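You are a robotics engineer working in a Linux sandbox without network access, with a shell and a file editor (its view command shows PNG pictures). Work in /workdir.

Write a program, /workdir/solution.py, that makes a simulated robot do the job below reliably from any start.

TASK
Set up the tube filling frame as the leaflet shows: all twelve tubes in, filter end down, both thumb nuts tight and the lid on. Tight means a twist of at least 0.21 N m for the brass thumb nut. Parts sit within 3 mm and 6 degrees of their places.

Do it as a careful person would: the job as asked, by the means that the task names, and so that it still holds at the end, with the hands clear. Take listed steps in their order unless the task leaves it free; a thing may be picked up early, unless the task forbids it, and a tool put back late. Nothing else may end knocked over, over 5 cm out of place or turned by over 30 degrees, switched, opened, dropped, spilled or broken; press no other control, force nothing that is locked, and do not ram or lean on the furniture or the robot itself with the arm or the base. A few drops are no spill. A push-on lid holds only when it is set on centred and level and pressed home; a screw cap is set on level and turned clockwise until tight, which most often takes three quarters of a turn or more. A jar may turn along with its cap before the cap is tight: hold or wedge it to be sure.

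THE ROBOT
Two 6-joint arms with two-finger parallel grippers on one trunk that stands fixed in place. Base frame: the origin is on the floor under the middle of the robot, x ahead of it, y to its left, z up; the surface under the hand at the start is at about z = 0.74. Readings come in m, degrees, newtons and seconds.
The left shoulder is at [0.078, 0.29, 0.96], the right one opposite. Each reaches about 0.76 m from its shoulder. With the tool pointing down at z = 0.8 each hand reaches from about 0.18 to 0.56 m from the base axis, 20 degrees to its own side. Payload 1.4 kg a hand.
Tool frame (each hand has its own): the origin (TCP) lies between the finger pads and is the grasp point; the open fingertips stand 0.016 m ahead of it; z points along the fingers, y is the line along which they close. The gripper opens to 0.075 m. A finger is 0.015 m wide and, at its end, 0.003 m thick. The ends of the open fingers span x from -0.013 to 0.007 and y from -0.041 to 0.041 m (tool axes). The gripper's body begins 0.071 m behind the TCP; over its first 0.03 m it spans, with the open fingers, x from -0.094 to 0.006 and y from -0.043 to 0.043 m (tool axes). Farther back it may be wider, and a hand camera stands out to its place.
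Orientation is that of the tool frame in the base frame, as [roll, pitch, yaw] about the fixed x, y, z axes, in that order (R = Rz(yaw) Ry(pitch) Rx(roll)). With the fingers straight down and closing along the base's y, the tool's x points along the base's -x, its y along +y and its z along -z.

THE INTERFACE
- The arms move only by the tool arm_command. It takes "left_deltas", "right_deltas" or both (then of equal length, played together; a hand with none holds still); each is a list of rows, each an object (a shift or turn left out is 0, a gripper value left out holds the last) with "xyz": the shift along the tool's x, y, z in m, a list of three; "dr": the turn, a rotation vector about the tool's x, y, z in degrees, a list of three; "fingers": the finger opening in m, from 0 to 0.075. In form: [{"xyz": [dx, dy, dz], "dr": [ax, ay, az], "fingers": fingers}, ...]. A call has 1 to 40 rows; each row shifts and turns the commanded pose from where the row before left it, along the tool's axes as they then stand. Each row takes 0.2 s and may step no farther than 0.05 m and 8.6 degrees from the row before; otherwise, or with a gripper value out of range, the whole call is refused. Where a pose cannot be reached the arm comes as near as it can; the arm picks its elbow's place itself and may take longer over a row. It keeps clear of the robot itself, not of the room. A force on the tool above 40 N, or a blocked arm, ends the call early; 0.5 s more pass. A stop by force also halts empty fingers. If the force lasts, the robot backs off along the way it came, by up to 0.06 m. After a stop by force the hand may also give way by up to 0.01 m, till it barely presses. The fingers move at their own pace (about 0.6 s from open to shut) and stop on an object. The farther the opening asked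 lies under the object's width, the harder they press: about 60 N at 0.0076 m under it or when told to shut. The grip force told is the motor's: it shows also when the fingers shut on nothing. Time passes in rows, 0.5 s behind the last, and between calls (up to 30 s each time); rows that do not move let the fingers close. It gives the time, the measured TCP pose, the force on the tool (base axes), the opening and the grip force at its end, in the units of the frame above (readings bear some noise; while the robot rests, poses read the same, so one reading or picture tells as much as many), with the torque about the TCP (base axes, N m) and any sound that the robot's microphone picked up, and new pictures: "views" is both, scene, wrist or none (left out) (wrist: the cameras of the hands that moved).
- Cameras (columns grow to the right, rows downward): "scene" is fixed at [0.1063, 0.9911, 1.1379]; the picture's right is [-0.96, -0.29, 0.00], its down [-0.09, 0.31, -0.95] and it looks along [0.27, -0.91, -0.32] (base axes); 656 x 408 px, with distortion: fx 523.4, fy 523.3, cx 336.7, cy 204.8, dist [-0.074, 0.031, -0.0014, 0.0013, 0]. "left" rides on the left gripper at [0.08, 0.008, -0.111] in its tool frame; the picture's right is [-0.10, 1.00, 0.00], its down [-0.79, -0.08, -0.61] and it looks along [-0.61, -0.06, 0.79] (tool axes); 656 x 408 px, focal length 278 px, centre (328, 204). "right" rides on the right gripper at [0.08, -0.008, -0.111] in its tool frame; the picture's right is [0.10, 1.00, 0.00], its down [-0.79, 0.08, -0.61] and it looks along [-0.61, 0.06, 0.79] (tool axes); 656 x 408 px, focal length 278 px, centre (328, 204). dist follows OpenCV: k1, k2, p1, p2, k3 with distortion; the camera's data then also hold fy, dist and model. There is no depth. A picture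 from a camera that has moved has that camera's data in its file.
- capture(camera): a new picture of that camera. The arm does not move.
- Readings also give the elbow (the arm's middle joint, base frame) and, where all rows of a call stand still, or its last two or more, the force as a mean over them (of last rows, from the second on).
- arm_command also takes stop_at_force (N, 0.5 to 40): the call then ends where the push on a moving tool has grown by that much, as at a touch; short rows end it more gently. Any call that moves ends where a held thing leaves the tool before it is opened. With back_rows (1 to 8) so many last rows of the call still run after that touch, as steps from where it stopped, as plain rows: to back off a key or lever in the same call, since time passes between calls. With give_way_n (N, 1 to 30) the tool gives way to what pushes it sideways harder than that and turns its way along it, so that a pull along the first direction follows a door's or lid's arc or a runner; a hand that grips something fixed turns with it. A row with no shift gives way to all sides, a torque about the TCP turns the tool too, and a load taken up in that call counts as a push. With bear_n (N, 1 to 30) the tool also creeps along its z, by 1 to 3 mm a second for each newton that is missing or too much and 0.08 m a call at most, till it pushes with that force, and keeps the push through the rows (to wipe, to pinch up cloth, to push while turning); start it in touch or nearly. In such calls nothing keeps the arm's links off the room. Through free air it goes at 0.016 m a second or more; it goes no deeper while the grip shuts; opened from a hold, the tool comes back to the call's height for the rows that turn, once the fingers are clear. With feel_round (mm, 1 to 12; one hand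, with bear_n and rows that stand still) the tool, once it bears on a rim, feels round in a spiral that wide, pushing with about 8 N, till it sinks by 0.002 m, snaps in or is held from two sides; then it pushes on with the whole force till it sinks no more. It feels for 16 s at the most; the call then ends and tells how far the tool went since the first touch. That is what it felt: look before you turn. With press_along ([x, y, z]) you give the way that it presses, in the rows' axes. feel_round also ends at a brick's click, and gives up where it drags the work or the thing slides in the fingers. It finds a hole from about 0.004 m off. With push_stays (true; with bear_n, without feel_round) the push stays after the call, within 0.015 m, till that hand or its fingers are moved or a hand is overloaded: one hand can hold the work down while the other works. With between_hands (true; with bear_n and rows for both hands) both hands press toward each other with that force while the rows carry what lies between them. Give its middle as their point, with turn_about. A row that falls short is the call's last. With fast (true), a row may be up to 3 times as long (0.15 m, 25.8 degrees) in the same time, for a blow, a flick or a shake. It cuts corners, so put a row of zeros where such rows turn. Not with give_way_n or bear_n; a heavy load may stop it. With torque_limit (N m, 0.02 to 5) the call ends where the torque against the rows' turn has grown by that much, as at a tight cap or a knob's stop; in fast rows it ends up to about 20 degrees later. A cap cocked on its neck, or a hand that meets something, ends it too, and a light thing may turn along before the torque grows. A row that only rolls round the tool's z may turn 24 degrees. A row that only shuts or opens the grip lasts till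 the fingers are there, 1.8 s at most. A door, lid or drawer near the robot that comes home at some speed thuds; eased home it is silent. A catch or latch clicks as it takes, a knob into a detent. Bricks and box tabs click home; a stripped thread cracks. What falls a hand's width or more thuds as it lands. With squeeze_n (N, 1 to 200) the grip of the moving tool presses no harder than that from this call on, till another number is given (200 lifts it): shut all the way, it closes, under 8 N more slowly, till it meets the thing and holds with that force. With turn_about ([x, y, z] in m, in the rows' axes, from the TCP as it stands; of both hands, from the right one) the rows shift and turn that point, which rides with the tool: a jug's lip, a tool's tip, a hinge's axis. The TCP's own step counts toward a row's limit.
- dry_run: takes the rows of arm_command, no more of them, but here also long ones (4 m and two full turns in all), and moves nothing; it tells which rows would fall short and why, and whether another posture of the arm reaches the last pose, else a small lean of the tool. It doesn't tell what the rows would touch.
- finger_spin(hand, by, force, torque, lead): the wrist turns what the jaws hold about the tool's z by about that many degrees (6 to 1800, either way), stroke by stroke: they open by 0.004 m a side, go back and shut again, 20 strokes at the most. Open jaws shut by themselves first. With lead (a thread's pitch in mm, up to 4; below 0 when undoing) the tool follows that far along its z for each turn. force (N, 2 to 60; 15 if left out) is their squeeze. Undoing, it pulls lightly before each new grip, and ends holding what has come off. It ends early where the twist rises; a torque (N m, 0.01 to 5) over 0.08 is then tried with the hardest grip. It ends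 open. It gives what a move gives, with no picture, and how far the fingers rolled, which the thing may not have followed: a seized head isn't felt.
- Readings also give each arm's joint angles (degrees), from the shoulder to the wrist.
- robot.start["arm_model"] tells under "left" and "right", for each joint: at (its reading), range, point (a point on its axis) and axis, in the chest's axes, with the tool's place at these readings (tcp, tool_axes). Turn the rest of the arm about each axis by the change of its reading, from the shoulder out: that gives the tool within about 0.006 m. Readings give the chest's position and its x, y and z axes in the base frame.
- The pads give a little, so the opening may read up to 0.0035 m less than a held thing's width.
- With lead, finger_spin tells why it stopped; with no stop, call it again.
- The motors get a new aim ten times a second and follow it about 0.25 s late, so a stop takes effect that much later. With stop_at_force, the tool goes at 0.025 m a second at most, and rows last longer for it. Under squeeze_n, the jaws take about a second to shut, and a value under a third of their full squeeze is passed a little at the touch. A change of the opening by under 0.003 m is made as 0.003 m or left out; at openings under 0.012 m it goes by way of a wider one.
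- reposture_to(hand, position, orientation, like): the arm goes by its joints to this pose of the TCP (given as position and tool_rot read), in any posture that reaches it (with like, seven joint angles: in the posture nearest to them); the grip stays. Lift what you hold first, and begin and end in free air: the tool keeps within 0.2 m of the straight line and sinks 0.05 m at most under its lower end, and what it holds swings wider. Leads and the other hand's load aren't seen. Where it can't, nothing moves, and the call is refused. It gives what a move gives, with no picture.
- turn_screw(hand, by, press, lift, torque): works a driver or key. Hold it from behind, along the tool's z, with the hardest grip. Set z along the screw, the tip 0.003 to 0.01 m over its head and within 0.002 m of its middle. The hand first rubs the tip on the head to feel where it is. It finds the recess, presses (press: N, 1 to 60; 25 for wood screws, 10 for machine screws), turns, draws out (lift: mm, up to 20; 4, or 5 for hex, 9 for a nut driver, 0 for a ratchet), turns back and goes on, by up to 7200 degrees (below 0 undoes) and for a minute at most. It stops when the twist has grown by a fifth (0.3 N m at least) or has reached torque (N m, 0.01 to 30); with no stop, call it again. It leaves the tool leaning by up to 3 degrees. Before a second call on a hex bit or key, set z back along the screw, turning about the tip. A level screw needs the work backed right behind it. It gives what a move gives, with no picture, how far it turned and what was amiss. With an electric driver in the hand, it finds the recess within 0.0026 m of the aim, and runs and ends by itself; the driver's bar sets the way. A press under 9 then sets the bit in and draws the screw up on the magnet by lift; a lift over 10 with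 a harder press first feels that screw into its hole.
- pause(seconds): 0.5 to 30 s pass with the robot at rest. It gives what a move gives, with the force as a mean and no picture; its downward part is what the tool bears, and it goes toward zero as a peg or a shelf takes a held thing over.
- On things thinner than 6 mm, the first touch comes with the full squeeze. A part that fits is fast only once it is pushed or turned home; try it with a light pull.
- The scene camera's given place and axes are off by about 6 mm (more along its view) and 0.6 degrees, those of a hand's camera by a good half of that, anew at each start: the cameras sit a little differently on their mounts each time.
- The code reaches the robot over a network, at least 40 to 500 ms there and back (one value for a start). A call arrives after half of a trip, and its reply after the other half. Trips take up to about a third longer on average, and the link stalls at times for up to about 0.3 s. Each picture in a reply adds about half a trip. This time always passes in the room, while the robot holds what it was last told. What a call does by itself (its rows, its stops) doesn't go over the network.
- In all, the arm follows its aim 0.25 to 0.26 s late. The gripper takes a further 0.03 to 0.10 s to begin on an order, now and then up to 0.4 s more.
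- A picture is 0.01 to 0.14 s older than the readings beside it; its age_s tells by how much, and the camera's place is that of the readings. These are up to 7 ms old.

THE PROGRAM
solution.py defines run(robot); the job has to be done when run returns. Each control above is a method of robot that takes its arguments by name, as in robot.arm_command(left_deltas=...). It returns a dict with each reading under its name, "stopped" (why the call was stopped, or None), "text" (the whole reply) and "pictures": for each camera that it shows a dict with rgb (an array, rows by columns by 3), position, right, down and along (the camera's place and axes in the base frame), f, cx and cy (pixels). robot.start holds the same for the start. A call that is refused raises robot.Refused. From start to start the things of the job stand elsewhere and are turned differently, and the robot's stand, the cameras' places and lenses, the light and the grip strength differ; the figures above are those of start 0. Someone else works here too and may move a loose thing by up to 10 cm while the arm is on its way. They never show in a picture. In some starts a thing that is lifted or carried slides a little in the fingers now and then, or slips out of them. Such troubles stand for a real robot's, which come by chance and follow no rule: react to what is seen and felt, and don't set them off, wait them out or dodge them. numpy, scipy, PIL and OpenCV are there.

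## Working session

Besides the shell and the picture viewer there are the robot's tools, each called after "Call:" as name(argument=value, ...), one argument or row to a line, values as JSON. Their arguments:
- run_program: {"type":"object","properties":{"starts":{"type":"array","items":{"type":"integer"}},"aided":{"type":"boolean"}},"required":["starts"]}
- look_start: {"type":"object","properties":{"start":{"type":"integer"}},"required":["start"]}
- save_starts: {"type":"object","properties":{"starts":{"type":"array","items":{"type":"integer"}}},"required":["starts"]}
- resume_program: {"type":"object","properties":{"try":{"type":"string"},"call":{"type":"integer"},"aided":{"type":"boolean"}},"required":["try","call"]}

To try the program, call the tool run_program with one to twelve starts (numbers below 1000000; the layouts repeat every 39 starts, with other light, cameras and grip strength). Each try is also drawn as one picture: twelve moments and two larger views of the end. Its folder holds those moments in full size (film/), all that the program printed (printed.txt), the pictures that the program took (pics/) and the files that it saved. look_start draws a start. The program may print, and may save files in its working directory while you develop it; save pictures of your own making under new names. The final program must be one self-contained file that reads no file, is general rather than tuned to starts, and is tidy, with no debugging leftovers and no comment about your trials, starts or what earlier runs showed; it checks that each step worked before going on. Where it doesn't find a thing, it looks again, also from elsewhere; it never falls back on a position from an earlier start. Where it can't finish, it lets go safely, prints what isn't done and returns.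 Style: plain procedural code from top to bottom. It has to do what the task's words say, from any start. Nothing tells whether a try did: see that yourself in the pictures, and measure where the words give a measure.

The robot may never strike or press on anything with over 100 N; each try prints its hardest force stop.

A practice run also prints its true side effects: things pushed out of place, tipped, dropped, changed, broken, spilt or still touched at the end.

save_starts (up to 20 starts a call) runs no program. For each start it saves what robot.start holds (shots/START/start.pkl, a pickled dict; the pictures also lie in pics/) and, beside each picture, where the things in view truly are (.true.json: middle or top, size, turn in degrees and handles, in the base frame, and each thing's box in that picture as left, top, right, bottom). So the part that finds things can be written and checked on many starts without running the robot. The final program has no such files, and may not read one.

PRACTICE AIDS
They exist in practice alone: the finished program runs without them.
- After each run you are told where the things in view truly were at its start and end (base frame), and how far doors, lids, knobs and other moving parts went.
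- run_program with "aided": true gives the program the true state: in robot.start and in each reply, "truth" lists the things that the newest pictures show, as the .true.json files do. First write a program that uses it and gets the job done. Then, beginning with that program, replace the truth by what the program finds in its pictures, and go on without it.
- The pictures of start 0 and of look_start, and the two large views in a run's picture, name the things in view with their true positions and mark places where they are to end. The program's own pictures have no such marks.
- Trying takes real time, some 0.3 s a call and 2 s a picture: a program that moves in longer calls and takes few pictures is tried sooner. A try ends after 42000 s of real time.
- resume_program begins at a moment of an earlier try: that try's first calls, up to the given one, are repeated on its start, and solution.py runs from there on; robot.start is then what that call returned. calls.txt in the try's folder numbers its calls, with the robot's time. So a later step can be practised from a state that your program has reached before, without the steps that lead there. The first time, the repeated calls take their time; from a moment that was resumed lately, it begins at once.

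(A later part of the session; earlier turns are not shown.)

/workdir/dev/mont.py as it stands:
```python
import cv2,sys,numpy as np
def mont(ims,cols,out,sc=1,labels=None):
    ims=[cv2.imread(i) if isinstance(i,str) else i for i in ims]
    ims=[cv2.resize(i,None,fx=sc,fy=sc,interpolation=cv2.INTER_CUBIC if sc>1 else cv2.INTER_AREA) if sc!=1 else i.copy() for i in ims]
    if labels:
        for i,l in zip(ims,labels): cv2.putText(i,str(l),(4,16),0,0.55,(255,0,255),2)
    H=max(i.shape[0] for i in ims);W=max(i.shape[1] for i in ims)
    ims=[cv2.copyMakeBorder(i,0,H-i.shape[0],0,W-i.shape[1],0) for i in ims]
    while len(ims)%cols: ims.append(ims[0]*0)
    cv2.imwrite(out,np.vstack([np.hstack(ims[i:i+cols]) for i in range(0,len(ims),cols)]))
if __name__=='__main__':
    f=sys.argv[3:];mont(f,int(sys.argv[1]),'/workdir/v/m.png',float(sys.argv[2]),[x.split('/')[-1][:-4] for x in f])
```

Call:
run_program(
  starts=[277,280,285,298,299,302,304,306,308,310,312,839],
)

```text
start 277: the program ran to its end; ended at 2021 s after 1011 calls; force stops 0; side effects: none; picture: runs/046_start277/film.png
truly, at the start (base frame, m): filling frame base middle [0.636, 0.134, 0.816], turned 167.0 degrees; red rubber pad middle [0.728, 0.429, 0.744], turned -73.0 degrees; white tube block middle [0.612, 0.437, 0.755], turned -90.0 degrees; cork-tipped tube middle [0.526, 0.425, 0.796], turned -92.0 degrees; cork-tipped tube middle [0.525, 0.393, 0.796], turned -92.0 degrees; cork-tipped tube middle [0.523, 0.361, 0.796], turned -92.0 degrees; cork-tipped tube middle [0.522, 0.329, 0.796], turned -92.0 degrees; cork-tipped tube middle [0.521, 0.297, 0.796], turned -92.0 degrees; cork-tipped tube middle [0.52, 0.265, 0.796], turned -92.0 degrees; cork-tipped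 tube middle [0.49, 0.427, 0.796], turned -92.0 degrees; cork-tipped tube middle [0.489, 0.395, 0.796], turned -92.0 degrees; cork-tipped tube middle [0.487, 0.363, 0.796], turned -92.0 degrees; cork-tipped tube middle [0.486, 0.331, 0.796], turned -92.0 degrees; cork-tipped tube middle [0.485, 0.299, 0.796], turned -92.0 degrees; cork-tipped tube middle [0.484, 0.267, 0.796], turned -92.0 degrees; black sleeve middle [0.563, -0.025, 0.775], turned 75.0 degrees
truly, at the end (base frame, m): filling frame base middle [0.446, 0.05, 0.816], turned -113.0 degrees; red rubber pad middle [0.446, 0.05, 0.76], turned -113.0 degrees; white tube block middle [0.446, 0.05, 0.779], turned -113.0 degrees; cork-tipped tube middle [0.461, 0.12, 0.814], turned -129.0 degrees; cork-tipped tube middle [0.45, 0.094, 0.814], turned -114.0 degrees; cork-tipped tube middle [0.439, 0.069, 0.814], turned -117.0 degrees; cork-tipped tube middle [0.428, 0.043, 0.814], turned -114.0 degrees; cork-tipped tube middle [0.417, 0.017, 0.814], turned -129.0 degrees; cork-tipped tube middle [0.406, -0.009, 0.814], turned -130.0 degrees; cork-tipped tube middle [0.487, 0.109, 0.814], turned -114.0 degrees; cork-tipped tube middle [0.476, 0.083, 0.814], turned -124.0 degrees; cork-tipped tube middle [0.464, 0.057, 0.814], turned -114.0 degrees; cork-tipped tube middle [0.453, 0.032, 0.814], turned -55.0 degrees; cork-tipped tube middle [0.443, 0.006, 0.814], turned -128.0 degrees; cork-tipped tube middle [0.431, -0.02, 0.814], turned -138.0 degrees; black sleeve middle [0.401, -0.053, 0.829], turned 84.0 degrees
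Trying again: stopped in row 6 (left hand): the held thing left the tool; the commanded pose is now the measured one

start 280: the program ran to its end; ended at 2141 s after 1024 calls; force stops 0; side effects: none; picture: runs/046_start280/film.png
truly, at the start (base frame, m): filling frame base middle [0.555, -0.039, 0.816], turned -2.0 degrees; red rubber pad middle [0.698, 0.208, 0.744], turned 84.0 degrees; white tube block middle [0.546, 0.282, 0.755], turned -89.0 degrees; cork-tipped tube middle [0.418, 0.297, 0.796], turned -96.0 degrees; cork-tipped tube middle [0.415, 0.265, 0.796], turned -96.0 degrees; cork-tipped tube middle [0.411, 0.233, 0.796], turned -96.0 degrees; cork-tipped tube middle [0.408, 0.202, 0.796], turned -96.0 degrees; cork-tipped tube middle [0.405, 0.17, 0.796], turned -96.0 degrees; cork-tipped tube middle [0.401, 0.138, 0.796], turned -96.0 degrees; cork-tipped tube middle [0.383, 0.301, 0.796], turned -96.0 degrees; cork-tipped tube middle [0.379, 0.269, 0.796], turned -96.0 degrees; cork-tipped tube middle [0.376, 0.237, 0.796], turned -96.0 degrees; cork-tipped tube middle [0.372, 0.205, 0.796], turned -96.0 degrees; cork-tipped tube middle [0.369, 0.174, 0.796], turned -96.0 degrees; cork-tipped tube middle [0.365, 0.142, 0.796], turned -96.0 degrees; black sleeve middle [0.414, 0.065, 0.775], turned 148.0 degrees
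truly, at the end (base frame, m): filling frame base middle [0.455, -0.053, 0.816], turned -17.0 degrees; red rubber pad middle [0.455, -0.053, 0.76], turned 163.0 degrees; white tube block middle [0.455, -0.053, 0.779], turned 163.0 degrees; cork-tipped tube middle [0.411, -0.054, 0.814], turned -152.0 degrees; cork-tipped tube middle [0.437, -0.063, 0.814], turned -122.0 degrees; cork-tipped tube middle [0.446, -0.036, 0.814], turned -123.0 degrees; cork-tipped tube middle [0.419, -0.028, 0.814], turned -107.0 degrees; cork-tipped tube middle [0.384, -0.046, 0.814], turned -124.0 degrees; cork-tipped tube middle [0.392, -0.019, 0.814], turned -78.0 degrees; cork-tipped tube middle [0.49, -0.079, 0.814], turned -122.0 degrees; cork-tipped tube middle [0.517, -0.088, 0.814], turned -122.0 degrees; cork-tipped tube middle [0.525, -0.061, 0.814], turned -123.0 degrees; cork-tipped tube middle [0.5, -0.053, 0.814], turned -123.0 degrees; cork-tipped tube middle [0.464, -0.071, 0.814], turned -153.0 degrees; cork-tipped tube middle [0.472, -0.044, 0.814], turned -76.0 degrees; black sleeve middle [0.561, -0.087, 0.829], turned 142.0 degrees
Trying again: the tray doesn't sit in the hand as it should

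start 285: the program ran to its end; ended at 2148 s after 950 calls; force stops 0; side effects: none; picture: runs/046_start285/film.png
truly, at the start (base frame, m): filling frame base middle [0.568, -0.079, 0.816], turned 3.0 degrees; red rubber pad middle [0.725, 0.27, 0.744], turned -89.0 degrees; white tube block middle [0.6, 0.227, 0.755], turned -101.0 degrees; cork-tipped tube middle [0.497, 0.296, 0.796], turned -98.0 degrees; cork-tipped tube middle [0.492, 0.264, 0.796], turned -98.0 degrees; cork-tipped tube middle [0.488, 0.233, 0.796], turned -98.0 degrees; cork-tipped tube middle [0.483, 0.201, 0.796], turned -98.0 degrees; cork-tipped tube middle [0.479, 0.169, 0.796], turned -98.0 degrees; cork-tipped tube middle [0.474, 0.138, 0.796], turned -98.0 degrees; cork-tipped tube middle [0.461, 0.301, 0.796], turned -98.0 degrees; cork-tipped tube middle [0.457, 0.27, 0.796], turned -98.0 degrees; cork-tipped tube middle [0.452, 0.238, 0.796], turned -98.0 degrees; cork-tipped tube middle [0.448, 0.206, 0.796], turned -98.0 degrees; cork-tipped tube middle [0.443, 0.174, 0.796], turned -98.0 degrees; cork-tipped tube middle [0.439, 0.143, 0.796], turned -98.0 degrees; black sleeve middle [0.403, 0.046, 0.775], turned 55.0 degrees
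truly, at the end (base frame, m): filling frame base middle [0.41, -0.074, 0.816], turned 87.0 degrees; red rubber pad middle [0.41, -0.074, 0.76], turned -93.0 degrees; white tube block middle [0.41, -0.075, 0.779], turned -93.0 degrees; cork-tipped tube middle [0.398, -0.032, 0.814], turned 177.0 degrees; cork-tipped tube middle [0.397, -0.059, 0.814], turned -108.0 degrees; cork-tipped tube middle [0.395, -0.088, 0.814], turned -137.0 degrees; cork-tipped tube middle [0.426, -0.033, 0.814], turned -169.0 degrees; cork-tipped tube middle [0.427, -0.005, 0.814], turned 168.0 degrees; cork-tipped tube middle [0.399, -0.004, 0.814], turned -109.0 degrees; cork-tipped tube middle [0.423, -0.089, 0.814], turned -152.0 degrees; cork-tipped tube middle [0.392, -0.144, 0.814], turned -138.0 degrees; cork-tipped tube middle [0.42, -0.145, 0.814], turned -134.0 degrees; cork-tipped tube middle [0.394, -0.116, 0.814], turned -168.0 degrees; cork-tipped tube middle [0.425, -0.062, 0.814], turned -140.0 degrees; black sleeve middle [0.416, 0.038, 0.829], turned 55.0 degrees; black sleeve middle [0.403, -0.186, 0.829], turned 21.0 degrees

start 298: the program ran to its end; ended at 2030 s after 961 calls; force stops 0; side effects: none; picture: runs/046_start298/film.png
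truly, at the start (base frame, m): filling frame base middle [0.579, 0.19, 0.816], turned 9.0 degrees; red rubber pad middle [0.704, 0.451, 0.744], turned 91.0 degrees; white tube block middle [0.604, 0.399, 0.755], turned -87.0 degrees; cork-tipped tube middle [0.483, 0.466, 0.796], turned -74.0 degrees; cork-tipped tube middle [0.492, 0.435, 0.796], turned -74.0 degrees; cork-tipped tube middle [0.501, 0.404, 0.796], turned -74.0 degrees; cork-tipped tube middle [0.509, 0.373, 0.796], turned -74.0 degrees; cork-tipped tube middle [0.518, 0.342, 0.796], turned -74.0 degrees; cork-tipped tube middle [0.527, 0.312, 0.796], turned -74.0 degrees; cork-tipped tube middle [0.449, 0.456, 0.796], turned -74.0 degrees; cork-tipped tube middle [0.457, 0.425, 0.796], turned -74.0 degrees; cork-tipped tube middle [0.466, 0.394, 0.796], turned -74.0 degrees; cork-tipped tube middle [0.475, 0.363, 0.796], turned -74.0 degrees; cork-tipped tube middle [0.483, 0.333, 0.796], turned -74.0 degrees; cork-tipped tube middle [0.492, 0.302, 0.796], turned -74.0 degrees; black sleeve middle [0.626, 0.097, 0.775], turned -79.0 degrees
truly, at the end (base frame, m): filling frame base middle [0.41, 0.062, 0.816], turned 83.0 degrees; red rubber pad middle [0.41, 0.062, 0.76], turned -97.0 degrees; white tube block middle [0.41, 0.062, 0.779], turned -97.0 degrees; cork-tipped tube middle [0.397, 0.078, 0.814], turned -113.0 degrees; cork-tipped tube middle [0.394, 0.05, 0.814], turned -97.0 degrees; cork-tipped tube middle [0.43, 0.102, 0.814], turned -107.0 degrees; cork-tipped tube middle [0.433, 0.13, 0.814], turned -101.0 degrees; cork-tipped tube middle [0.401, 0.106, 0.814], turned -113.0 degrees; cork-tipped tube middle [0.405, 0.134, 0.814], turned -82.0 degrees; cork-tipped tube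 middle [0.422, 0.047, 0.814], turned -173.0 degrees; cork-tipped tube middle [0.387, -0.005, 0.814], turned -112.0 degrees; cork-tipped tube middle [0.39, 0.023, 0.814], turned -107.0 degrees; cork-tipped tube middle [0.425, 0.075, 0.814], turned -113.0 degrees; black sleeve middle [0.424, 0.174, 0.829], turned -81.0 degrees; black sleeve middle [0.395, -0.049, 0.829], turned 84.0 degrees; funnel tray middle [0.41, 0.062, 0.877], turned 83.0 degrees

start 299: the program ran to its end; ended at 1869 s after 835 calls; force stops 0; side effects: none; picture: runs/046_start299/film.png
truly, at the start (base frame, m): filling frame base middle [0.588, 0.237, 0.816], turned 171.0 degrees; red rubber pad middle [0.725, 0.497, 0.744], turned 62.0 degrees; white tube block middle [0.549, 0.469, 0.755], turned -92.0 degrees; cork-tipped tube middle [0.471, 0.521, 0.796], turned -93.0 degrees; cork-tipped tube middle [0.469, 0.489, 0.796], turned -93.0 degrees; cork-tipped tube middle [0.468, 0.457, 0.796], turned -93.0 degrees; cork-tipped tube middle [0.466, 0.425, 0.796], turned -93.0 degrees; cork-tipped tube middle [0.465, 0.393, 0.796], turned -93.0 degrees; cork-tipped tube middle [0.463, 0.361, 0.796], turned -93.0 degrees; cork-tipped tube middle [0.435, 0.522, 0.796], turned -93.0 degrees; cork-tipped tube middle [0.433, 0.49, 0.796], turned -93.0 degrees; cork-tipped tube middle [0.432, 0.458, 0.796], turned -93.0 degrees; cork-tipped tube middle [0.43, 0.426, 0.796], turned -93.0 degrees; cork-tipped tube middle [0.429, 0.395, 0.796], turned -93.0 degrees; cork-tipped tube middle [0.427, 0.363, 0.796], turned -93.0 degrees; black sleeve middle [0.579, 0.117, 0.775], turned 46.0 degrees
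truly, at the end (base frame, m): filling frame base middle [0.393, 0.118, 0.816], turned -107.0 degrees; red rubber pad middle [0.392, 0.118, 0.76], turned -107.0 degrees; white tube block middle [0.392, 0.118, 0.779], turned -107.0 degrees; cork-tipped tube middle [0.399, 0.189, 0.814], turned -136.0 degrees; cork-tipped tube middle [0.391, 0.162, 0.814], turned -114.0 degrees; cork-tipped tube middle [0.383, 0.136, 0.814], turned -107.0 degrees; cork-tipped tube middle [0.367, 0.082, 0.814], turned -107.0 degrees; cork-tipped tube middle [0.426, 0.181, 0.814], turned -92.0 degrees; cork-tipped tube middle [0.418, 0.154, 0.814], turned -107.0 degrees; cork-tipped tube middle [0.375, 0.109, 0.814], turned -122.0 degrees; cork-tipped tube middle [0.359, 0.055, 0.814], turned -117.0 degrees; cork-tipped tube middle [0.393, 0.074, 0.814], turned -122.0 degrees; cork-tipped tube middle [0.385, 0.047, 0.814], turned -123.0 degrees; black sleeve middle [0.425, 0.225, 0.829], turned 67.0 degrees; black sleeve middle [0.359, 0.011, 0.829], turned 130.0 degrees; funnel tray middle [0.392, 0.118, 0.877], turned 73.0 degrees

start 302: the program ran to its end; ended at 2085 s after 888 calls; force stops 0; side effects: none; picture: runs/046_start302/film.png
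truly, at the start (base frame, m): filling frame base middle [0.407, -0.212, 0.816], turned 87.0 degrees; red rubber pad middle [0.632, 0.096, 0.744], turned 90.0 degrees; white tube block middle [0.481, 0.572, 0.755], turned 25.0 degrees; cork-tipped tube middle [0.399, 0.354, 0.796], turned -87.0 degrees; cork-tipped tube middle [0.401, 0.322, 0.796], turned -87.0 degrees; cork-tipped tube middle [0.403, 0.29, 0.796], turned -87.0 degrees; cork-tipped tube middle [0.405, 0.258, 0.796], turned -87.0 degrees; cork-tipped tube middle [0.407, 0.226, 0.796], turned -87.0 degrees; cork-tipped tube middle [0.408, 0.195, 0.796], turned -87.0 degrees; cork-tipped tube middle [0.363, 0.352, 0.796], turned -87.0 degrees; cork-tipped tube middle [0.365, 0.32, 0.796], turned -87.0 degrees; cork-tipped tube middle [0.367, 0.288, 0.796], turned -87.0 degrees; cork-tipped tube middle [0.369, 0.256, 0.796], turned -87.0 degrees; cork-tipped tube middle [0.371, 0.224, 0.796], turned -87.0 degrees; cork-tipped tube middle [0.372, 0.192, 0.796], turned -87.0 degrees; black sleeve middle [0.538, 0.164, 0.775], turned 177.0 degrees
truly, at the end (base frame, m): filling frame base middle [0.375, -0.048, 0.816], turned 95.0 degrees; red rubber pad middle [0.375, -0.048, 0.76], turned 95.0 degrees; white tube block middle [0.375, -0.048, 0.779], turned -85.0 degrees; cork-tipped tube middle [0.386, -0.005, 0.814], turned -153.0 degrees; cork-tipped tube middle [0.388, -0.033, 0.814], turned -156.0 degrees; cork-tipped tube middle [0.36, -0.036, 0.814], turned -85.0 degrees; cork-tipped tube middle [0.358, -0.008, 0.814], turned -86.0 degrees; cork-tipped tube middle [0.384, 0.023, 0.814], turned -155.0 degrees; cork-tipped tube middle [0.356, 0.021, 0.814], turned -70.0 degrees; cork-tipped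 tube middle [0.395, -0.117, 0.814], turned -145.0 degrees; cork-tipped tube middle [0.367, -0.119, 0.814], turned -145.0 degrees; cork-tipped tube middle [0.365, -0.091, 0.814], turned -162.0 degrees; cork-tipped tube middle [0.362, -0.063, 0.814], turned -176.0 degrees; black sleeve middle [0.384, -0.159, 0.829], turned 128.0 degrees; black sleeve middle [0.366, 0.064, 0.829], turned -174.0 degrees; funnel tray middle [0.375, -0.048, 0.877], turned -85.0 degrees
Trying again: the fingers met 0 mm instead of the lid

start 304: the program ran to its end; ended at 1988 s after 960 calls; force stops 0; side effects: none; picture: runs/046_start304/film.png
truly, at the start (base frame, m): filling frame base middle [0.588, 0.0, 0.816], turned 164.0 degrees; red rubber pad middle [0.758, 0.234, 0.744], turned -91.0 degrees; white tube block middle [0.639, 0.272, 0.755], turned -93.0 degrees; cork-tipped tube middle [0.549, 0.306, 0.796], turned -93.0 degrees; cork-tipped tube middle [0.548, 0.274, 0.796], turned -93.0 degrees; cork-tipped tube middle [0.546, 0.242, 0.796], turned -93.0 degrees; cork-tipped tube middle [0.545, 0.21, 0.796], turned -93.0 degrees; cork-tipped tube middle [0.543, 0.178, 0.796], turned -93.0 degrees; cork-tipped tube middle [0.542, 0.146, 0.796], turned -93.0 degrees; cork-tipped tube middle [0.513, 0.307, 0.796], turned -93.0 degrees; cork-tipped tube middle [0.512, 0.275, 0.796], turned -93.0 degrees; cork-tipped tube middle [0.51, 0.243, 0.796], turned -93.0 degrees; cork-tipped tube middle [0.509, 0.211, 0.796], turned -93.0 degrees; cork-tipped tube middle [0.507, 0.179, 0.796], turned -93.0 degrees; cork-tipped tube middle [0.506, 0.147, 0.796], turned -93.0 degrees; black sleeve middle [0.695, -0.293, 0.775], turned 73.0 degrees
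truly, at the end (base frame, m): filling frame base middle [0.464, -0.052, 0.816], turned 95.0 degrees; red rubber pad middle [0.465, -0.052, 0.76], turned -85.0 degrees; white tube block middle [0.464, -0.052, 0.779], turned -85.0 degrees; cork-tipped tube middle [0.475, -0.009, 0.814], turned -130.0 degrees; cork-tipped tube middle [0.477, -0.037, 0.814], turned -161.0 degrees; cork-tipped tube middle [0.449, -0.04, 0.814], turned -145.0 degrees; cork-tipped tube middle [0.472, 0.019, 0.814], turned -160.0 degrees; cork-tipped tube middle [0.447, -0.011, 0.814], turned -178.0 degrees; cork-tipped tube middle [0.444, 0.017, 0.814], turned -148.0 degrees; cork-tipped tube middle [0.457, -0.123, 0.814], turned -145.0 degrees; cork-tipped tube middle [0.484, -0.121, 0.814], turned -130.0 degrees; cork-tipped tube middle [0.482, -0.093, 0.814], turned -131.0 degrees; cork-tipped tube middle [0.454, -0.095, 0.814], turned -145.0 degrees; cork-tipped tube middle [0.48, -0.065, 0.814], turned -115.0 degrees; cork-tipped tube middle [0.452, -0.067, 0.814], turned -160.0 degrees; black sleeve middle [0.454, 0.059, 0.829], turned 122.0 degrees

start 306: the program ran to its end; ended at 1403 s after 599 calls; force stops 0; side effects: none; picture: runs/046_start306/film.png
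truly, at the start (base frame, m): filling frame base middle [0.579, 0.064, 0.816], turned -57.0 degrees; red rubber pad middle [0.707, 0.434, 0.744], turned 97.0 degrees; white tube block middle [0.548, 0.442, 0.755], turned 70.0 degrees; cork-tipped tube middle [0.378, 0.432, 0.796], turned -71.0 degrees; cork-tipped tube middle [0.388, 0.401, 0.796], turned -71.0 degrees; cork-tipped tube middle [0.399, 0.371, 0.796], turned -71.0 degrees; cork-tipped tube middle [0.409, 0.341, 0.796], turned -71.0 degrees; cork-tipped tube middle [0.42, 0.311, 0.796], turned -71.0 degrees; cork-tipped tube middle [0.43, 0.281, 0.796], turned -71.0 degrees; cork-tipped tube middle [0.344, 0.42, 0.796], turned -71.0 degrees; cork-tipped tube middle [0.354, 0.39, 0.796], turned -71.0 degrees; cork-tipped tube middle [0.365, 0.359, 0.796], turned -71.0 degrees; cork-tipped tube middle [0.375, 0.329, 0.796], turned -71.0 degrees; cork-tipped tube middle [0.386, 0.299, 0.796], turned -71.0 degrees; cork-tipped tube middle [0.396, 0.269, 0.796], turned -71.0 degrees; black sleeve middle [0.652, -0.127, 0.775], turned 71.0 degrees
truly, at the end (base frame, m): filling frame base middle [0.426, 0.09, 0.816], turned 20.0 degrees; red rubber pad middle [0.427, 0.09, 0.76], turned 20.0 degrees; white tube block middle [0.426, 0.09, 0.779], turned 20.0 degrees; cork-tipped tube middle [0.392, 0.063, 0.814], turned -100.0 degrees; cork-tipped tube middle [0.435, 0.108, 0.814], turned -130.0 degrees; cork-tipped tube middle [0.409, 0.098, 0.814], turned -131.0 degrees; cork-tipped tube middle [0.365, 0.053, 0.814], turned -83.0 degrees; cork-tipped tube middle [0.382, 0.089, 0.814], turned -131.0 degrees; cork-tipped tube middle [0.356, 0.079, 0.814], turned -100.0 degrees; cork-tipped tube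 middle [0.47, 0.092, 0.814], turned -85.0 degrees; cork-tipped tube middle [0.497, 0.101, 0.814], turned -115.0 degrees; cork-tipped tube middle [0.487, 0.127, 0.814], turned -145.0 degrees; cork-tipped tube middle [0.444, 0.082, 0.814], turned -85.0 degrees; cork-tipped tube middle [0.461, 0.118, 0.814], turned -130.0 degrees; cork-tipped tube middle [0.418, 0.072, 0.814], turned -87.0 degrees; black sleeve middle [0.652, -0.127, 0.775], turned 71.0 degrees
Trying again: the left hand has met something
Trying again: no free air over the left hand's goal
Trying again: no free air over the left hand's goal
Trying again: the sleeve doesn't sit in the hand as it should
Trying again: the sleeve is nowhere to be seen
Trying again: the sleeve is nowhere to be seen
Trying again: the sleeve is nowhere to be seen
Trying again: the sleeve is nowhere to be seen
Trying again: the sleeve is nowhere to be seen
Giving up: the sleeve is nowhere to be seen - not done: sleeve 1, sleeve 2, tray, nut 1, nut 2, tight nut 1, tight nut 2, lid

start 308: the program ran to its end; ended at 1845 s after 855 calls; force stops 0; side effects: none; picture: runs/046_start308/film.png
truly, at the start (base frame, m): filling frame base middle [0.495, 0.112, 0.816], turned -75.0 degrees; red rubber pad middle [0.763, 0.419, 0.744], turned 93.0 degrees; white tube block middle [0.512, 0.455, 0.755], turned -84.0 degrees; cork-tipped tube middle [0.43, 0.462, 0.796], turned -95.0 degrees; cork-tipped tube middle [0.428, 0.43, 0.796], turned -95.0 degrees; cork-tipped tube middle [0.425, 0.398, 0.796], turned -95.0 degrees; cork-tipped tube middle [0.422, 0.366, 0.796], turned -95.0 degrees; cork-tipped tube middle [0.419, 0.334, 0.796], turned -95.0 degrees; cork-tipped tube middle [0.416, 0.302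, 0.796], turned -95.0 degrees; cork-tipped tube middle [0.395, 0.465, 0.796], turned -95.0 degrees; cork-tipped tube middle [0.392, 0.433, 0.796], turned -95.0 degrees; cork-tipped tube middle [0.389, 0.401, 0.796], turned -95.0 degrees; cork-tipped tube middle [0.386, 0.369, 0.796], turned -95.0 degrees; cork-tipped tube middle [0.383, 0.337, 0.796], turned -95.0 degrees; cork-tipped tube middle [0.381, 0.306, 0.796], turned -95.0 degrees; black sleeve middle [0.589, -0.138, 0.775], turned 61.0 degrees
truly, at the end (base frame, m): filling frame base middle [0.411, 0.103, 0.816], turned -45.0 degrees; red rubber pad middle [0.411, 0.103, 0.76], turned -45.0 degrees; white tube block middle [0.411, 0.103, 0.779], turned 135.0 degrees; cork-tipped tube middle [0.352, 0.143, 0.814], turned -165.0 degrees; cork-tipped tube middle [0.372, 0.163, 0.814], turned -120.0 degrees; cork-tipped tube middle [0.372, 0.123, 0.814], turned -145.0 degrees; cork-tipped tube middle [0.391, 0.104, 0.814], turned -120.0 degrees; cork-tipped tube middle [0.411, 0.124, 0.814], turned -120.0 degrees; cork-tipped tube middle [0.411, 0.083, 0.814], turned -149.0 degrees; cork-tipped tube middle [0.391, 0.143, 0.814], turned 179.0 degrees; cork-tipped tube middle [0.431, 0.104, 0.814], turned -120.0 degrees; cork-tipped tube middle [0.432, 0.064, 0.814], turned -135.0 degrees; cork-tipped tube middle [0.451, 0.084, 0.814], turned -128.0 degrees; cork-tipped tube middle [0.451, 0.044, 0.814], turned -44.0 degrees; cork-tipped tube middle [0.471, 0.064, 0.814], turned -135.0 degrees; black sleeve middle [0.49, 0.024, 0.829], turned 96.0 degrees
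Trying again: the fingers met 0 mm instead of the nut
Trying again: stopped in row 5 (right hand): the held thing left the tool; the commanded pose is now the measured one

start 310: the program ran to its end; ended at 2039 s after 871 calls; force stops 0; side effects: none; picture: runs/046_start310/film.png
truly, at the start (base frame, m): filling frame base middle [0.583, -0.071, 0.816], turned -128.0 degrees; red rubber pad middle [0.761, 0.199, 0.744], turned -96.0 degrees; white tube block middle [0.603, 0.253, 0.755], turned -96.0 degrees; cork-tipped tube middle [0.456, 0.296, 0.796], turned -83.0 degrees; cork-tipped tube middle [0.46, 0.265, 0.796], turned -83.0 degrees; cork-tipped tube middle [0.464, 0.233, 0.796], turned -83.0 degrees; cork-tipped tube middle [0.467, 0.201, 0.796], turned -83.0 degrees; cork-tipped tube middle [0.471, 0.169, 0.796], turned -83.0 degrees; cork-tipped tube middle [0.475, 0.138, 0.796], turned -83.0 degrees; cork-tipped tube middle [0.42, 0.292, 0.796], turned -83.0 degrees; cork-tipped tube middle [0.424, 0.26, 0.796], turned -83.0 degrees; cork-tipped tube middle [0.428, 0.229, 0.796], turned -83.0 degrees; cork-tipped tube middle [0.432, 0.197, 0.796], turned -83.0 degrees; cork-tipped tube middle [0.436, 0.165, 0.796], turned -83.0 degrees; cork-tipped tube middle [0.439, 0.133, 0.796], turned -83.0 degrees; black sleeve middle [0.415, -0.4, 0.775], turned -19.0 degrees
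truly, at the end (base frame, m): filling frame base middle [0.401, -0.071, 0.816], turned -95.0 degrees; red rubber pad middle [0.401, -0.072, 0.76], turned -95.0 degrees; white tube block middle [0.401, -0.071, 0.779], turned 85.0 degrees; cork-tipped tube middle [0.384, -0.112, 0.814], turned -109.0 degrees; cork-tipped tube middle [0.386, -0.084, 0.814], turned -97.0 degrees; cork-tipped tube middle [0.391, -0.028, 0.814], turned -95.0 degrees; cork-tipped tube middle [0.409, -0.142, 0.814], turned -140.0 degrees; cork-tipped tube middle [0.381, -0.14, 0.814], turned -140.0 degrees; cork-tipped tube middle [0.388, -0.056, 0.814], turned -95.0 degrees; black sleeve middle [0.391, -0.183, 0.829], turned -118.0 degrees; funnel tray middle [0.401, -0.072, 0.877], turned -95.0 degrees; yellow lid middle [0.402, -0.071, 0.897], turned -95.0 degrees; brass thumb nut middle [0.392, -0.183, 0.889], turned -120.0 degrees; brass thumb nut middle [0.41, 0.04, 0.889], turned 43.0 degrees; wooden tube rack middle [0.454, 0.215, 0.755], turned -84.0 degrees

start 312: the program ran to its end; ended at 1637 s after 690 calls; force stops 0; side effects: none; picture: runs/046_start312/film.png
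truly, at the start (base frame, m): filling frame base middle [0.391, -0.006, 0.816], turned -179.0 degrees; red rubber pad middle [0.568, 0.364, 0.744], turned -100.0 degrees; white tube block middle [0.447, 0.34, 0.755], turned -98.0 degrees; cork-tipped tube middle [0.317, 0.347, 0.796], turned -81.0 degrees; cork-tipped tube middle [0.322, 0.315, 0.796], turned -81.0 degrees; cork-tipped tube middle [0.327, 0.284, 0.796], turned -81.0 degrees; cork-tipped tube middle [0.331, 0.252, 0.796], turned -81.0 degrees; cork-tipped tube middle [0.336, 0.221, 0.796], turned -81.0 degrees; cork-tipped tube middle [0.341, 0.189, 0.796], turned -81.0 degrees; cork-tipped tube middle [0.281, 0.341, 0.796], turned -81.0 degrees; cork-tipped tube middle [0.286, 0.31, 0.796], turned -81.0 degrees; cork-tipped tube middle [0.291, 0.278, 0.796], turned -81.0 degrees; cork-tipped tube middle [0.296, 0.247, 0.796], turned -81.0 degrees; cork-tipped tube middle [0.301, 0.215, 0.796], turned -81.0 degrees; cork-tipped tube middle [0.306, 0.183, 0.796], turned -81.0 degrees; black sleeve middle [0.399, 0.164, 0.775], turned 71.0 degrees
truly, at the end (base frame, m): filling frame base middle [0.379, 0.043, 0.816], turned -157.0 degrees; red rubber pad middle [0.379, 0.043, 0.76], turned 24.0 degrees; white tube block middle [0.379, 0.042, 0.779], turned -157.0 degrees; cork-tipped tube middle [0.372, 0.024, 0.814], turned -91.0 degrees; cork-tipped tube middle [0.346, 0.013, 0.814], turned -91.0 degrees; cork-tipped tube middle [0.386, 0.061, 0.814], turned -141.0 degrees; cork-tipped tube middle [0.361, 0.05, 0.814], turned -145.0 degrees; cork-tipped tube middle [0.335, 0.039, 0.814], turned -112.0 degrees; cork-tipped tube middle [0.31, 0.027, 0.814], turned -142.0 degrees; cork-tipped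 tube middle [0.449, 0.057, 0.814], turned 154.0 degrees; cork-tipped tube middle [0.423, 0.046, 0.814], turned -157.0 degrees; cork-tipped tube middle [0.438, 0.083, 0.814], turned -157.0 degrees; cork-tipped tube middle [0.398, 0.035, 0.814], turned -82.0 degrees; cork-tipped tube middle [0.412, 0.072, 0.814], turned -127.0 degrees; cork-tipped tube middle [0.321, 0.002, 0.814], turned -141.0 degrees; black sleeve middle [0.481, 0.087, 0.829], turned 81.0 degrees

start 839: the program ran to its end; ended at 2023 s after 937 calls; force stops 0; side effects: none; picture: runs/046_start839/film.png
truly, at the start (base frame, m): filling frame base middle [0.613, 0.108, 0.816], turned -174.0 degrees; red rubber pad middle [0.657, 0.412, 0.744], turned 106.0 degrees; white tube block middle [0.547, 0.213, 0.755], turned 179.0 degrees; cork-tipped tube middle [0.464, 0.492, 0.796], turned -76.0 degrees; cork-tipped tube middle [0.472, 0.461, 0.796], turned -76.0 degrees; cork-tipped tube middle [0.48, 0.43, 0.796], turned -76.0 degrees; cork-tipped tube middle [0.488, 0.399, 0.796], turned -76.0 degrees; cork-tipped tube middle [0.496, 0.368, 0.796], turned -76.0 degrees; cork-tipped tube middle [0.504, 0.337, 0.796], turned -76.0 degrees; cork-tipped tube middle [0.429, 0.483, 0.796], turned -76.0 degrees; cork-tipped tube middle [0.437, 0.452, 0.796], turned -76.0 degrees; cork-tipped tube middle [0.445, 0.421, 0.796], turned -76.0 degrees; cork-tipped tube middle [0.453, 0.39, 0.796], turned -76.0 degrees; cork-tipped tube middle [0.461, 0.359, 0.796], turned -76.0 degrees; cork-tipped tube middle [0.469, 0.328, 0.796], turned -76.0 degrees; black sleeve middle [0.419, 0.071, 0.775], turned -29.0 degrees
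truly, at the end (base frame, m): filling frame base middle [0.451, 0.046, 0.816], turned -110.0 degrees; red rubber pad middle [0.451, 0.046, 0.76], turned -110.0 degrees; white tube block middle [0.451, 0.047, 0.779], turned 70.0 degrees; cork-tipped tube middle [0.453, 0.091, 0.814], turned -126.0 degrees; cork-tipped tube middle [0.443, 0.065, 0.814], turned -121.0 degrees; cork-tipped tube middle [0.423, 0.012, 0.814], turned -126.0 degrees; cork-tipped tube middle [0.489, 0.107, 0.814], turned -110.0 degrees; cork-tipped tube middle [0.433, 0.039, 0.814], turned -126.0 degrees; cork-tipped tube middle [0.462, 0.117, 0.814], turned -141.0 degrees; cork-tipped tube middle [0.479, 0.081, 0.814], turned -126.0 degrees; cork-tipped tube middle [0.469, 0.055, 0.814], turned -140.0 degrees; cork-tipped tube middle [0.45, 0.002, 0.814], turned -110.0 degrees; cork-tipped tube middle [0.44, -0.024, 0.814], turned -126.0 degrees; cork-tipped tube middle [0.459, 0.029, 0.814], turned -131.0 degrees; cork-tipped tube middle [0.413, -0.014, 0.814], turned -110.0 degrees; black sleeve middle [0.491, 0.151, 0.829], turned -18.0 degrees
```

```bash
cd /workdir; ls runs/046_start306 runs/046_start306/film; ls runs/046_start306/pics | wc -l; ls runs/046_start306/pics | tail -5; head -c 600 runs/046_start306/calls.txt; du -sh runs; df -h /workdir | tail -1; cat /tmp/sv_a.txt /tmp/sv_b.txt | grep -v "missing \[\]"; wc -l /tmp/sv_?.txt; awk '$6>11' /tmp/sv_?.txt
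```

```text
runs/046_start306:
calls.txt
film
film.png
pics
printed.txt
solution.py

runs/046_start306/film:
00_0s.png
01_39s.png
02_110s.png
03_160s.png
04_230s.png
05_330s.png
06_511s.png
07_705s.png
08_871s.png
09_1021s.png
10_1261s.png
11_1403s.png
564
651_left.png
652_left.json
652_left.png
653_left.json
653_left.png
1 6.2 s arm_command
2 12.7 s arm_command
3 15.5 s arm_command
4 18.3 s arm_command
5 20.8 s arm_command
6 24.5 s arm_command
7 28.5 s arm_command
8 31.8 s arm_command
9 36.2 s arm_command
10 39.3 s arm_command
11 42.3 s arm_command
12 46.7 s arm_command
13 50.0 s arm_command
14 54.2 s arm_command
15 57.9 s arm_command
16 60.4 s arm_command
17 64.0 s arm_command
18 82.9 s arm_command
19 85.5 s arm_command
20 87.9 s arm_command
21 89.8 s arm_command
22 93.0 s arm_command
23 94.8 s arm_command
24 97.1 s arm_command
25 101.4 s arm_command
26 104.6 s arm_command
27 106.8 s arm_command
28 109.2 s ar17G	runs
/dev/vda        252G   18G   64G  23% /
  43 /tmp/sv_a.txt
  36 /tmp/sv_b.txt
  79 total
214 1,1,1 missing [] worst 17 sleeve 2
256 1,1,1 missing [] worst 31 rack
214 .9,1.1,.9 missing [] worst 13 lid
```

View /workdir/runs/046_start306/film.png

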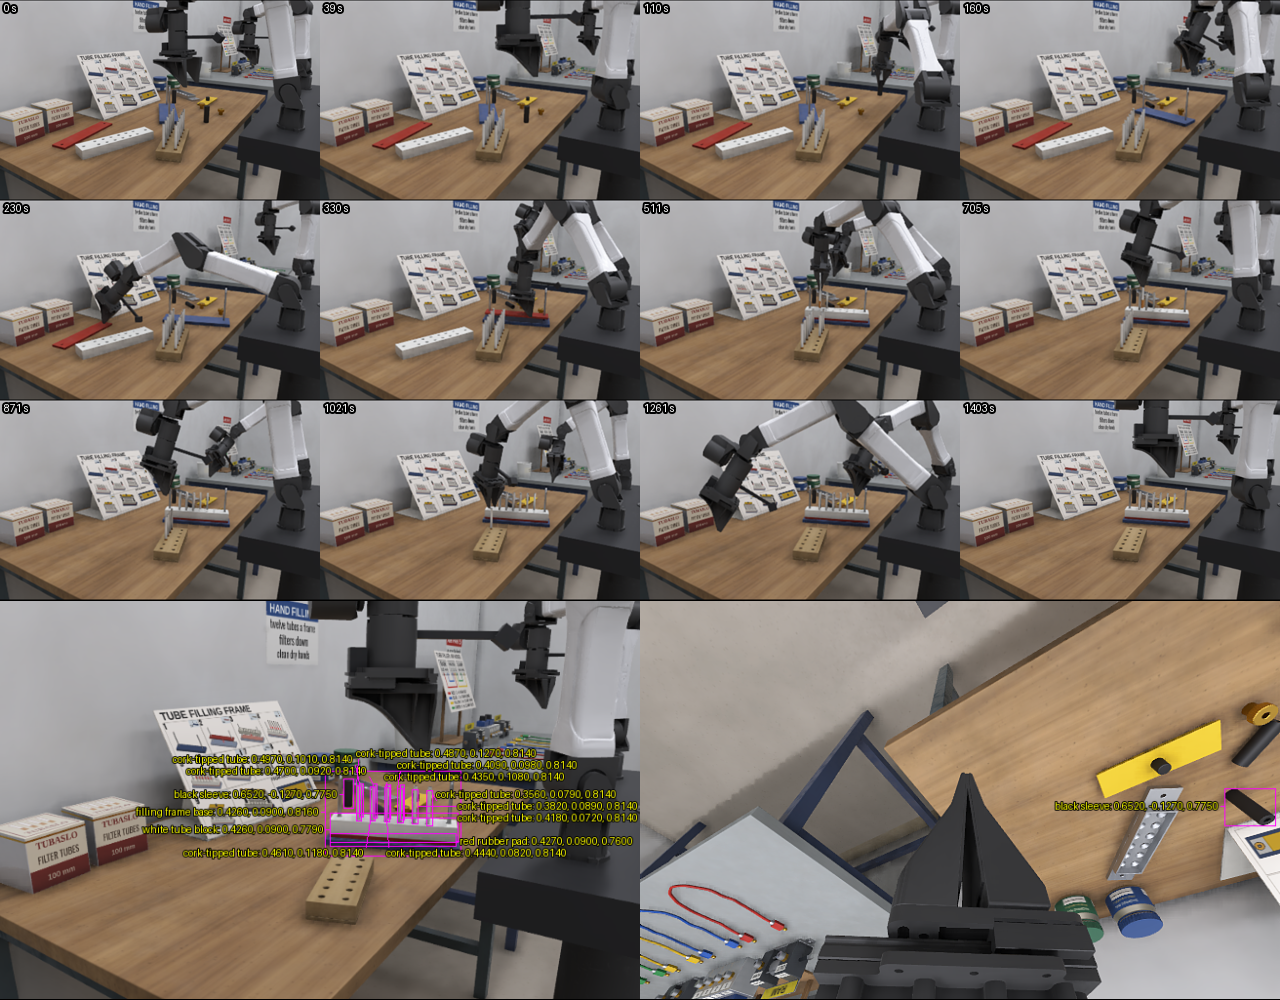

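```bash
cd /workdir; awk '$2>1040' runs/046_start306/calls.txt | awk '{printf "%s:%s%s ", $1,$2, ($4=="arm_command"?"":"("$4")")}' | head -c 2500; echo; ls runs/046_start306/pics/*.png | xargs -n1 basename | tr '\n' ' ' | tail -c 1500; cat runs/046_start306/pics/653_left.json | head -c 900; cat dev/dbg.py | head -60
```

```text
481:1040.9 482:1041.9 483:1042.8 484:1043.1(capture) 485:1046.9 486:1049.8 487:1050.5(capture) 488:1052.8 489:1054.5 490:1057.1 491:1061.8 492:1067.8 493:1069.3 494:1070.4 495:1075.4 496:1078.7 497:1080.7 498:1082.4 499:1084.6 500:1087.3 501:1090.9 502:1093.3 503:1096.1 504:1101.4 505:1107.5 506:1110.4 507:1114.2 508:1117.4 509:1122.3 510:1127.7 511:1131.8 512:1137.1 513:1141.2 514:1141.7(capture) 515:1143.8 516:1144.3(capture) 517:1147.9 518:1151.8 519:1152.3(capture) 520:1155.1 521:1155.5(capture) 522:1158.9 523:1162.7 524:1164.3 525:1165.5 526:1168.0 527:1171.0 528:1174.0 529:1177.4 530:1181.8 531:1184.9 532:1187.7 533:1191.7 534:1198.0 535:1203.0 536:1206.8 537:1209.8 538:1213.0 539:1213.5(capture) 540:1216.0 541:1216.5(capture) 542:1218.0 543:1219.2 544:1221.7 545:1224.3 546:1227.0 547:1231.3 548:1236.2 549:1239.2 550:1243.0 551:1246.5 552:1250.1 553:1254.0 554:1257.3 555:1261.2 556:1263.0 557:1264.2 558:1266.6 559:1269.9 560:1272.8 561:1273.3(capture) 562:1276.1 563:1276.6(capture) 564:1281.0 565:1283.8 566:1287.1 567:1290.4 568:1293.4 569:1299.1 570:1302.0 571:1306.4 572:1309.8 573:1314.4 574:1316.0 575:1317.2 576:1320.5 577:1323.2 578:1325.4 579:1328.1 580:1330.8 581:1333.8 582:1337.5 583:1341.8 584:1348.8 585:1353.1 586:1355.7 587:1359.2 588:1363.1 589:1367.9 590:1374.8 591:1379.5 592:1382.2 593:1385.9 594:1389.0 595:1392.1 596:1393.6 597:1396.6 598:1397.8 599:1402.6 
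t.png 491_left.png 492_left.png 493_right.png 496_left.png 498_left.png 506_left.png 507_left.png 512_left.png 513_right.png 516_left.png 518_left.png 519_left.png 520_right.png 523_left.png 525_left.png 532_left.png 533_left.png 537_left.png 538_right.png 539_left.png 540_right.png 543_left.png 544_left.png 545_right.png 548_left.png 553_left.png 554_left.png 555_left.png 556_left.png 557_left.png 558_left.png 559_left.png 560_left.png 561_left.png 562_left.png 563_left.png 564_left.png 565_left.png 566_right.png 568_left.png 569_left.png 570_left.png 571_left.png 572_left.png 573_left.png 574_left.png 575_left.png 576_left.png 577_right.png 578_left.png 581_left.png 582_left.png 583_left.png 584_left.png 585_left.png 586_left.png 587_left.png 588_right.png 589_right.png 591_left.png 592_left.png 593_left.png 594_left.png 595_left.png 596_left.png 597_left.png 600_left.png 601_left.png 602_left.png 603_left.png 604_left.png 605_left.png 606_left.png 607_left.png 608_left.png 609_left.png 610_left.png 611_left.png 615_left.png 616_left.png 617_left.png 618_left.png 619_left.png 620_left.png 621_left.png 622_left.png 623_left.png 624_left.png 625_right.png 626_left.png 627_left.png 628_left.png 629_left.png 630_left.png 633_left.png 634_left.png 635_left.png 636_left.png 638_left.png 639_left.png 640_left.png 641_left.png 642_left.png 643_left.png 644_left.png 645_left.png 646_left.png 647_left.png 648_right.png 649_left.png 650_left.png 651_left.png 652_left.png 653_left.png {"position": [0.1804, 0.2818, 0.9731], "right": [0.2361, 0.9716, 0.0169], "down": [0.713, -0.185, 0.6763], "along": [0.6602, -0.1475, -0.7364], "f": 277.6, "cx": 328.0, "cy": 204.0, "age_s": 0.025}import cv2,numpy as np,pickle,time
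import main as m
from mont import mont
np.set_printoptions(precision=2,suppress=True,linewidth=170)
def overlay(view,sc=1,names=None,label=''):
    im=view['rgb'].astype(np.uint8)[...,::-1].copy()
    e=cv2.Canny(view['mask'].astype(np.uint8)*255,1,2)>0;im[e]=(255,255,0)
    if sc!=1: im=cv2.resize(im,None,fx=sc,fy=sc,interpolation=cv2.INTER_CUBIC)
    C=m.true_camera(view)[0];B=m.occluders(C)
    for n in names or m.S['pose']:
        L=m.outline(view,n,m.inverse(C)@m.where(n),B)
        if not len(L['pixels']): continue
        o,f=m.find_edges(view,L,2)
        for u,g in zip(L['pixels'],f&(abs(o)<1)): cv2.circle(im,tuple(np.int32(((u+.5)*sc-.5)*8)),6,(0,255,0) if g else (255,0,255),-1,cv2.LINE_AA,3)
    if label: cv2.putText(im,label,(4,im.shape[0]-8),0,.5,(0,255,255),1)
    return im
def planar(n):
    M=m.where(n);return np.r_[M[:3,3],np.degrees(m.heading(M))]
def loadstate(run,name='end.pkl'):
    d=pickle.load(open(f'/workdir/runs/{run}/{name}','rb'));st=d.get('S',d)
    m.S.clear();m.S.update(st);m.S['cov']=m.S['cov'].astype(float);m.S['fits']={};m.S['inland']=None;m.S.setdefault('failures',[])
    try: m.S.update({k:v.astype(np.float32) for k,v in np.load(f'/workdir/runs/{run}/table.npz').items()})
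    except Exception: pass
    return d
def snap(run,n):
    d=loadstate(run,f'snap/{n:03d}.pkl');return m.make_view(d['hand'],dict(d['pic'],rgb=cv2.imread(f'/workdir/runs/{run}/snap/{n:03d}.png')[...,::-1]))
COL=dict(base=(200,90,40),pad=(40,40,220),block=(255,255,255),rack=(90,160,210),tube=(0,0,0),sleeve=(20,20,20),tray=(170,170,170),nut=(0,150,200),lid=(0,230,255))
def topview(label='',marks=()):
    g=m.S['ground'];im=np.dstack([np.clip(150-g*.4,0,255)]*3).astype(np.uint8);im[m.S['inland']>0]=(120,170,140)
    P=lambda p:((np.array(p)[...,:2]-m.GRID_CORNER)[...,::-1]/m.CELL).round().astype(np.int32)
    for n in sorted(m.S['pose'],key=lambda n:m.where(n)[2,3]):
        for pts in m.PART_POINTS[m.kind(n)]:
            h=cv2.convexHull(P(m.apply(m.where(n),pts)));cv2.fillConvexPoly(im,h,COL[m.kind(n)]);cv2.polylines(im,[h],True,(60,60,60),1)
    for h in m.SIDE:
        for r in (490,534,690): cv2.circle(im,P(m.SHOULDER[h][:3,3]),int(r/2),(255,255,0) if r<600 else (255,0,255),1)
    for n,pose,c in marks:
        cv2.polylines(im,[cv2.convexHull(P(m.apply(pose,m.PART_POINTS[m.kind(n)][0])))],True,c,1)
    im=np.ascontiguousarray(im[::-1,::-1][20:420,50:750]);cv2.putText(im,str(label),(4,16),0,.55,(0,255,255),1);return im
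```

```bash
cd /workdir/dev; export PYTHONPATH=.:$PYTHONPATH; cat > sheet.py <<'E'
"""sheet.py RUN cols scale a b [step]: contact sheet of a try's own pictures by number"""
import sys,glob,cv2,os,json
from mont import mont
r,cols,sc,a,b=sys.argv[1],int(sys.argv[2]),float(sys.argv[3]),int(sys.argv[4]),int(sys.argv[5]);st=int(sys.argv[6]) if len(sys.argv)>6 else 1
fs=[f for f in sorted(glob.glob(f'/workdir/runs/{r}/pics/*.png'),key=lambda f:int(os.path.basename(f).split('_')[0])) if a<=int(os.path.basename(f).split('_')[0])<=b][::st]
ims=[]
for f in fs:
    im=cv2.resize(cv2.imread(f),None,fx=sc,fy=sc,interpolation=cv2.INTER_AREA);cv2.putText(im,os.path.basename(f)[:-4],(3,14),0,.5,(0,255,255),1);ims.append(im)
mont(ims,cols,'/workdir/v/m.png');print(len(ims))
E
python3 sheet.py 046_start306 5 .45 543 589
```

```text
38
```

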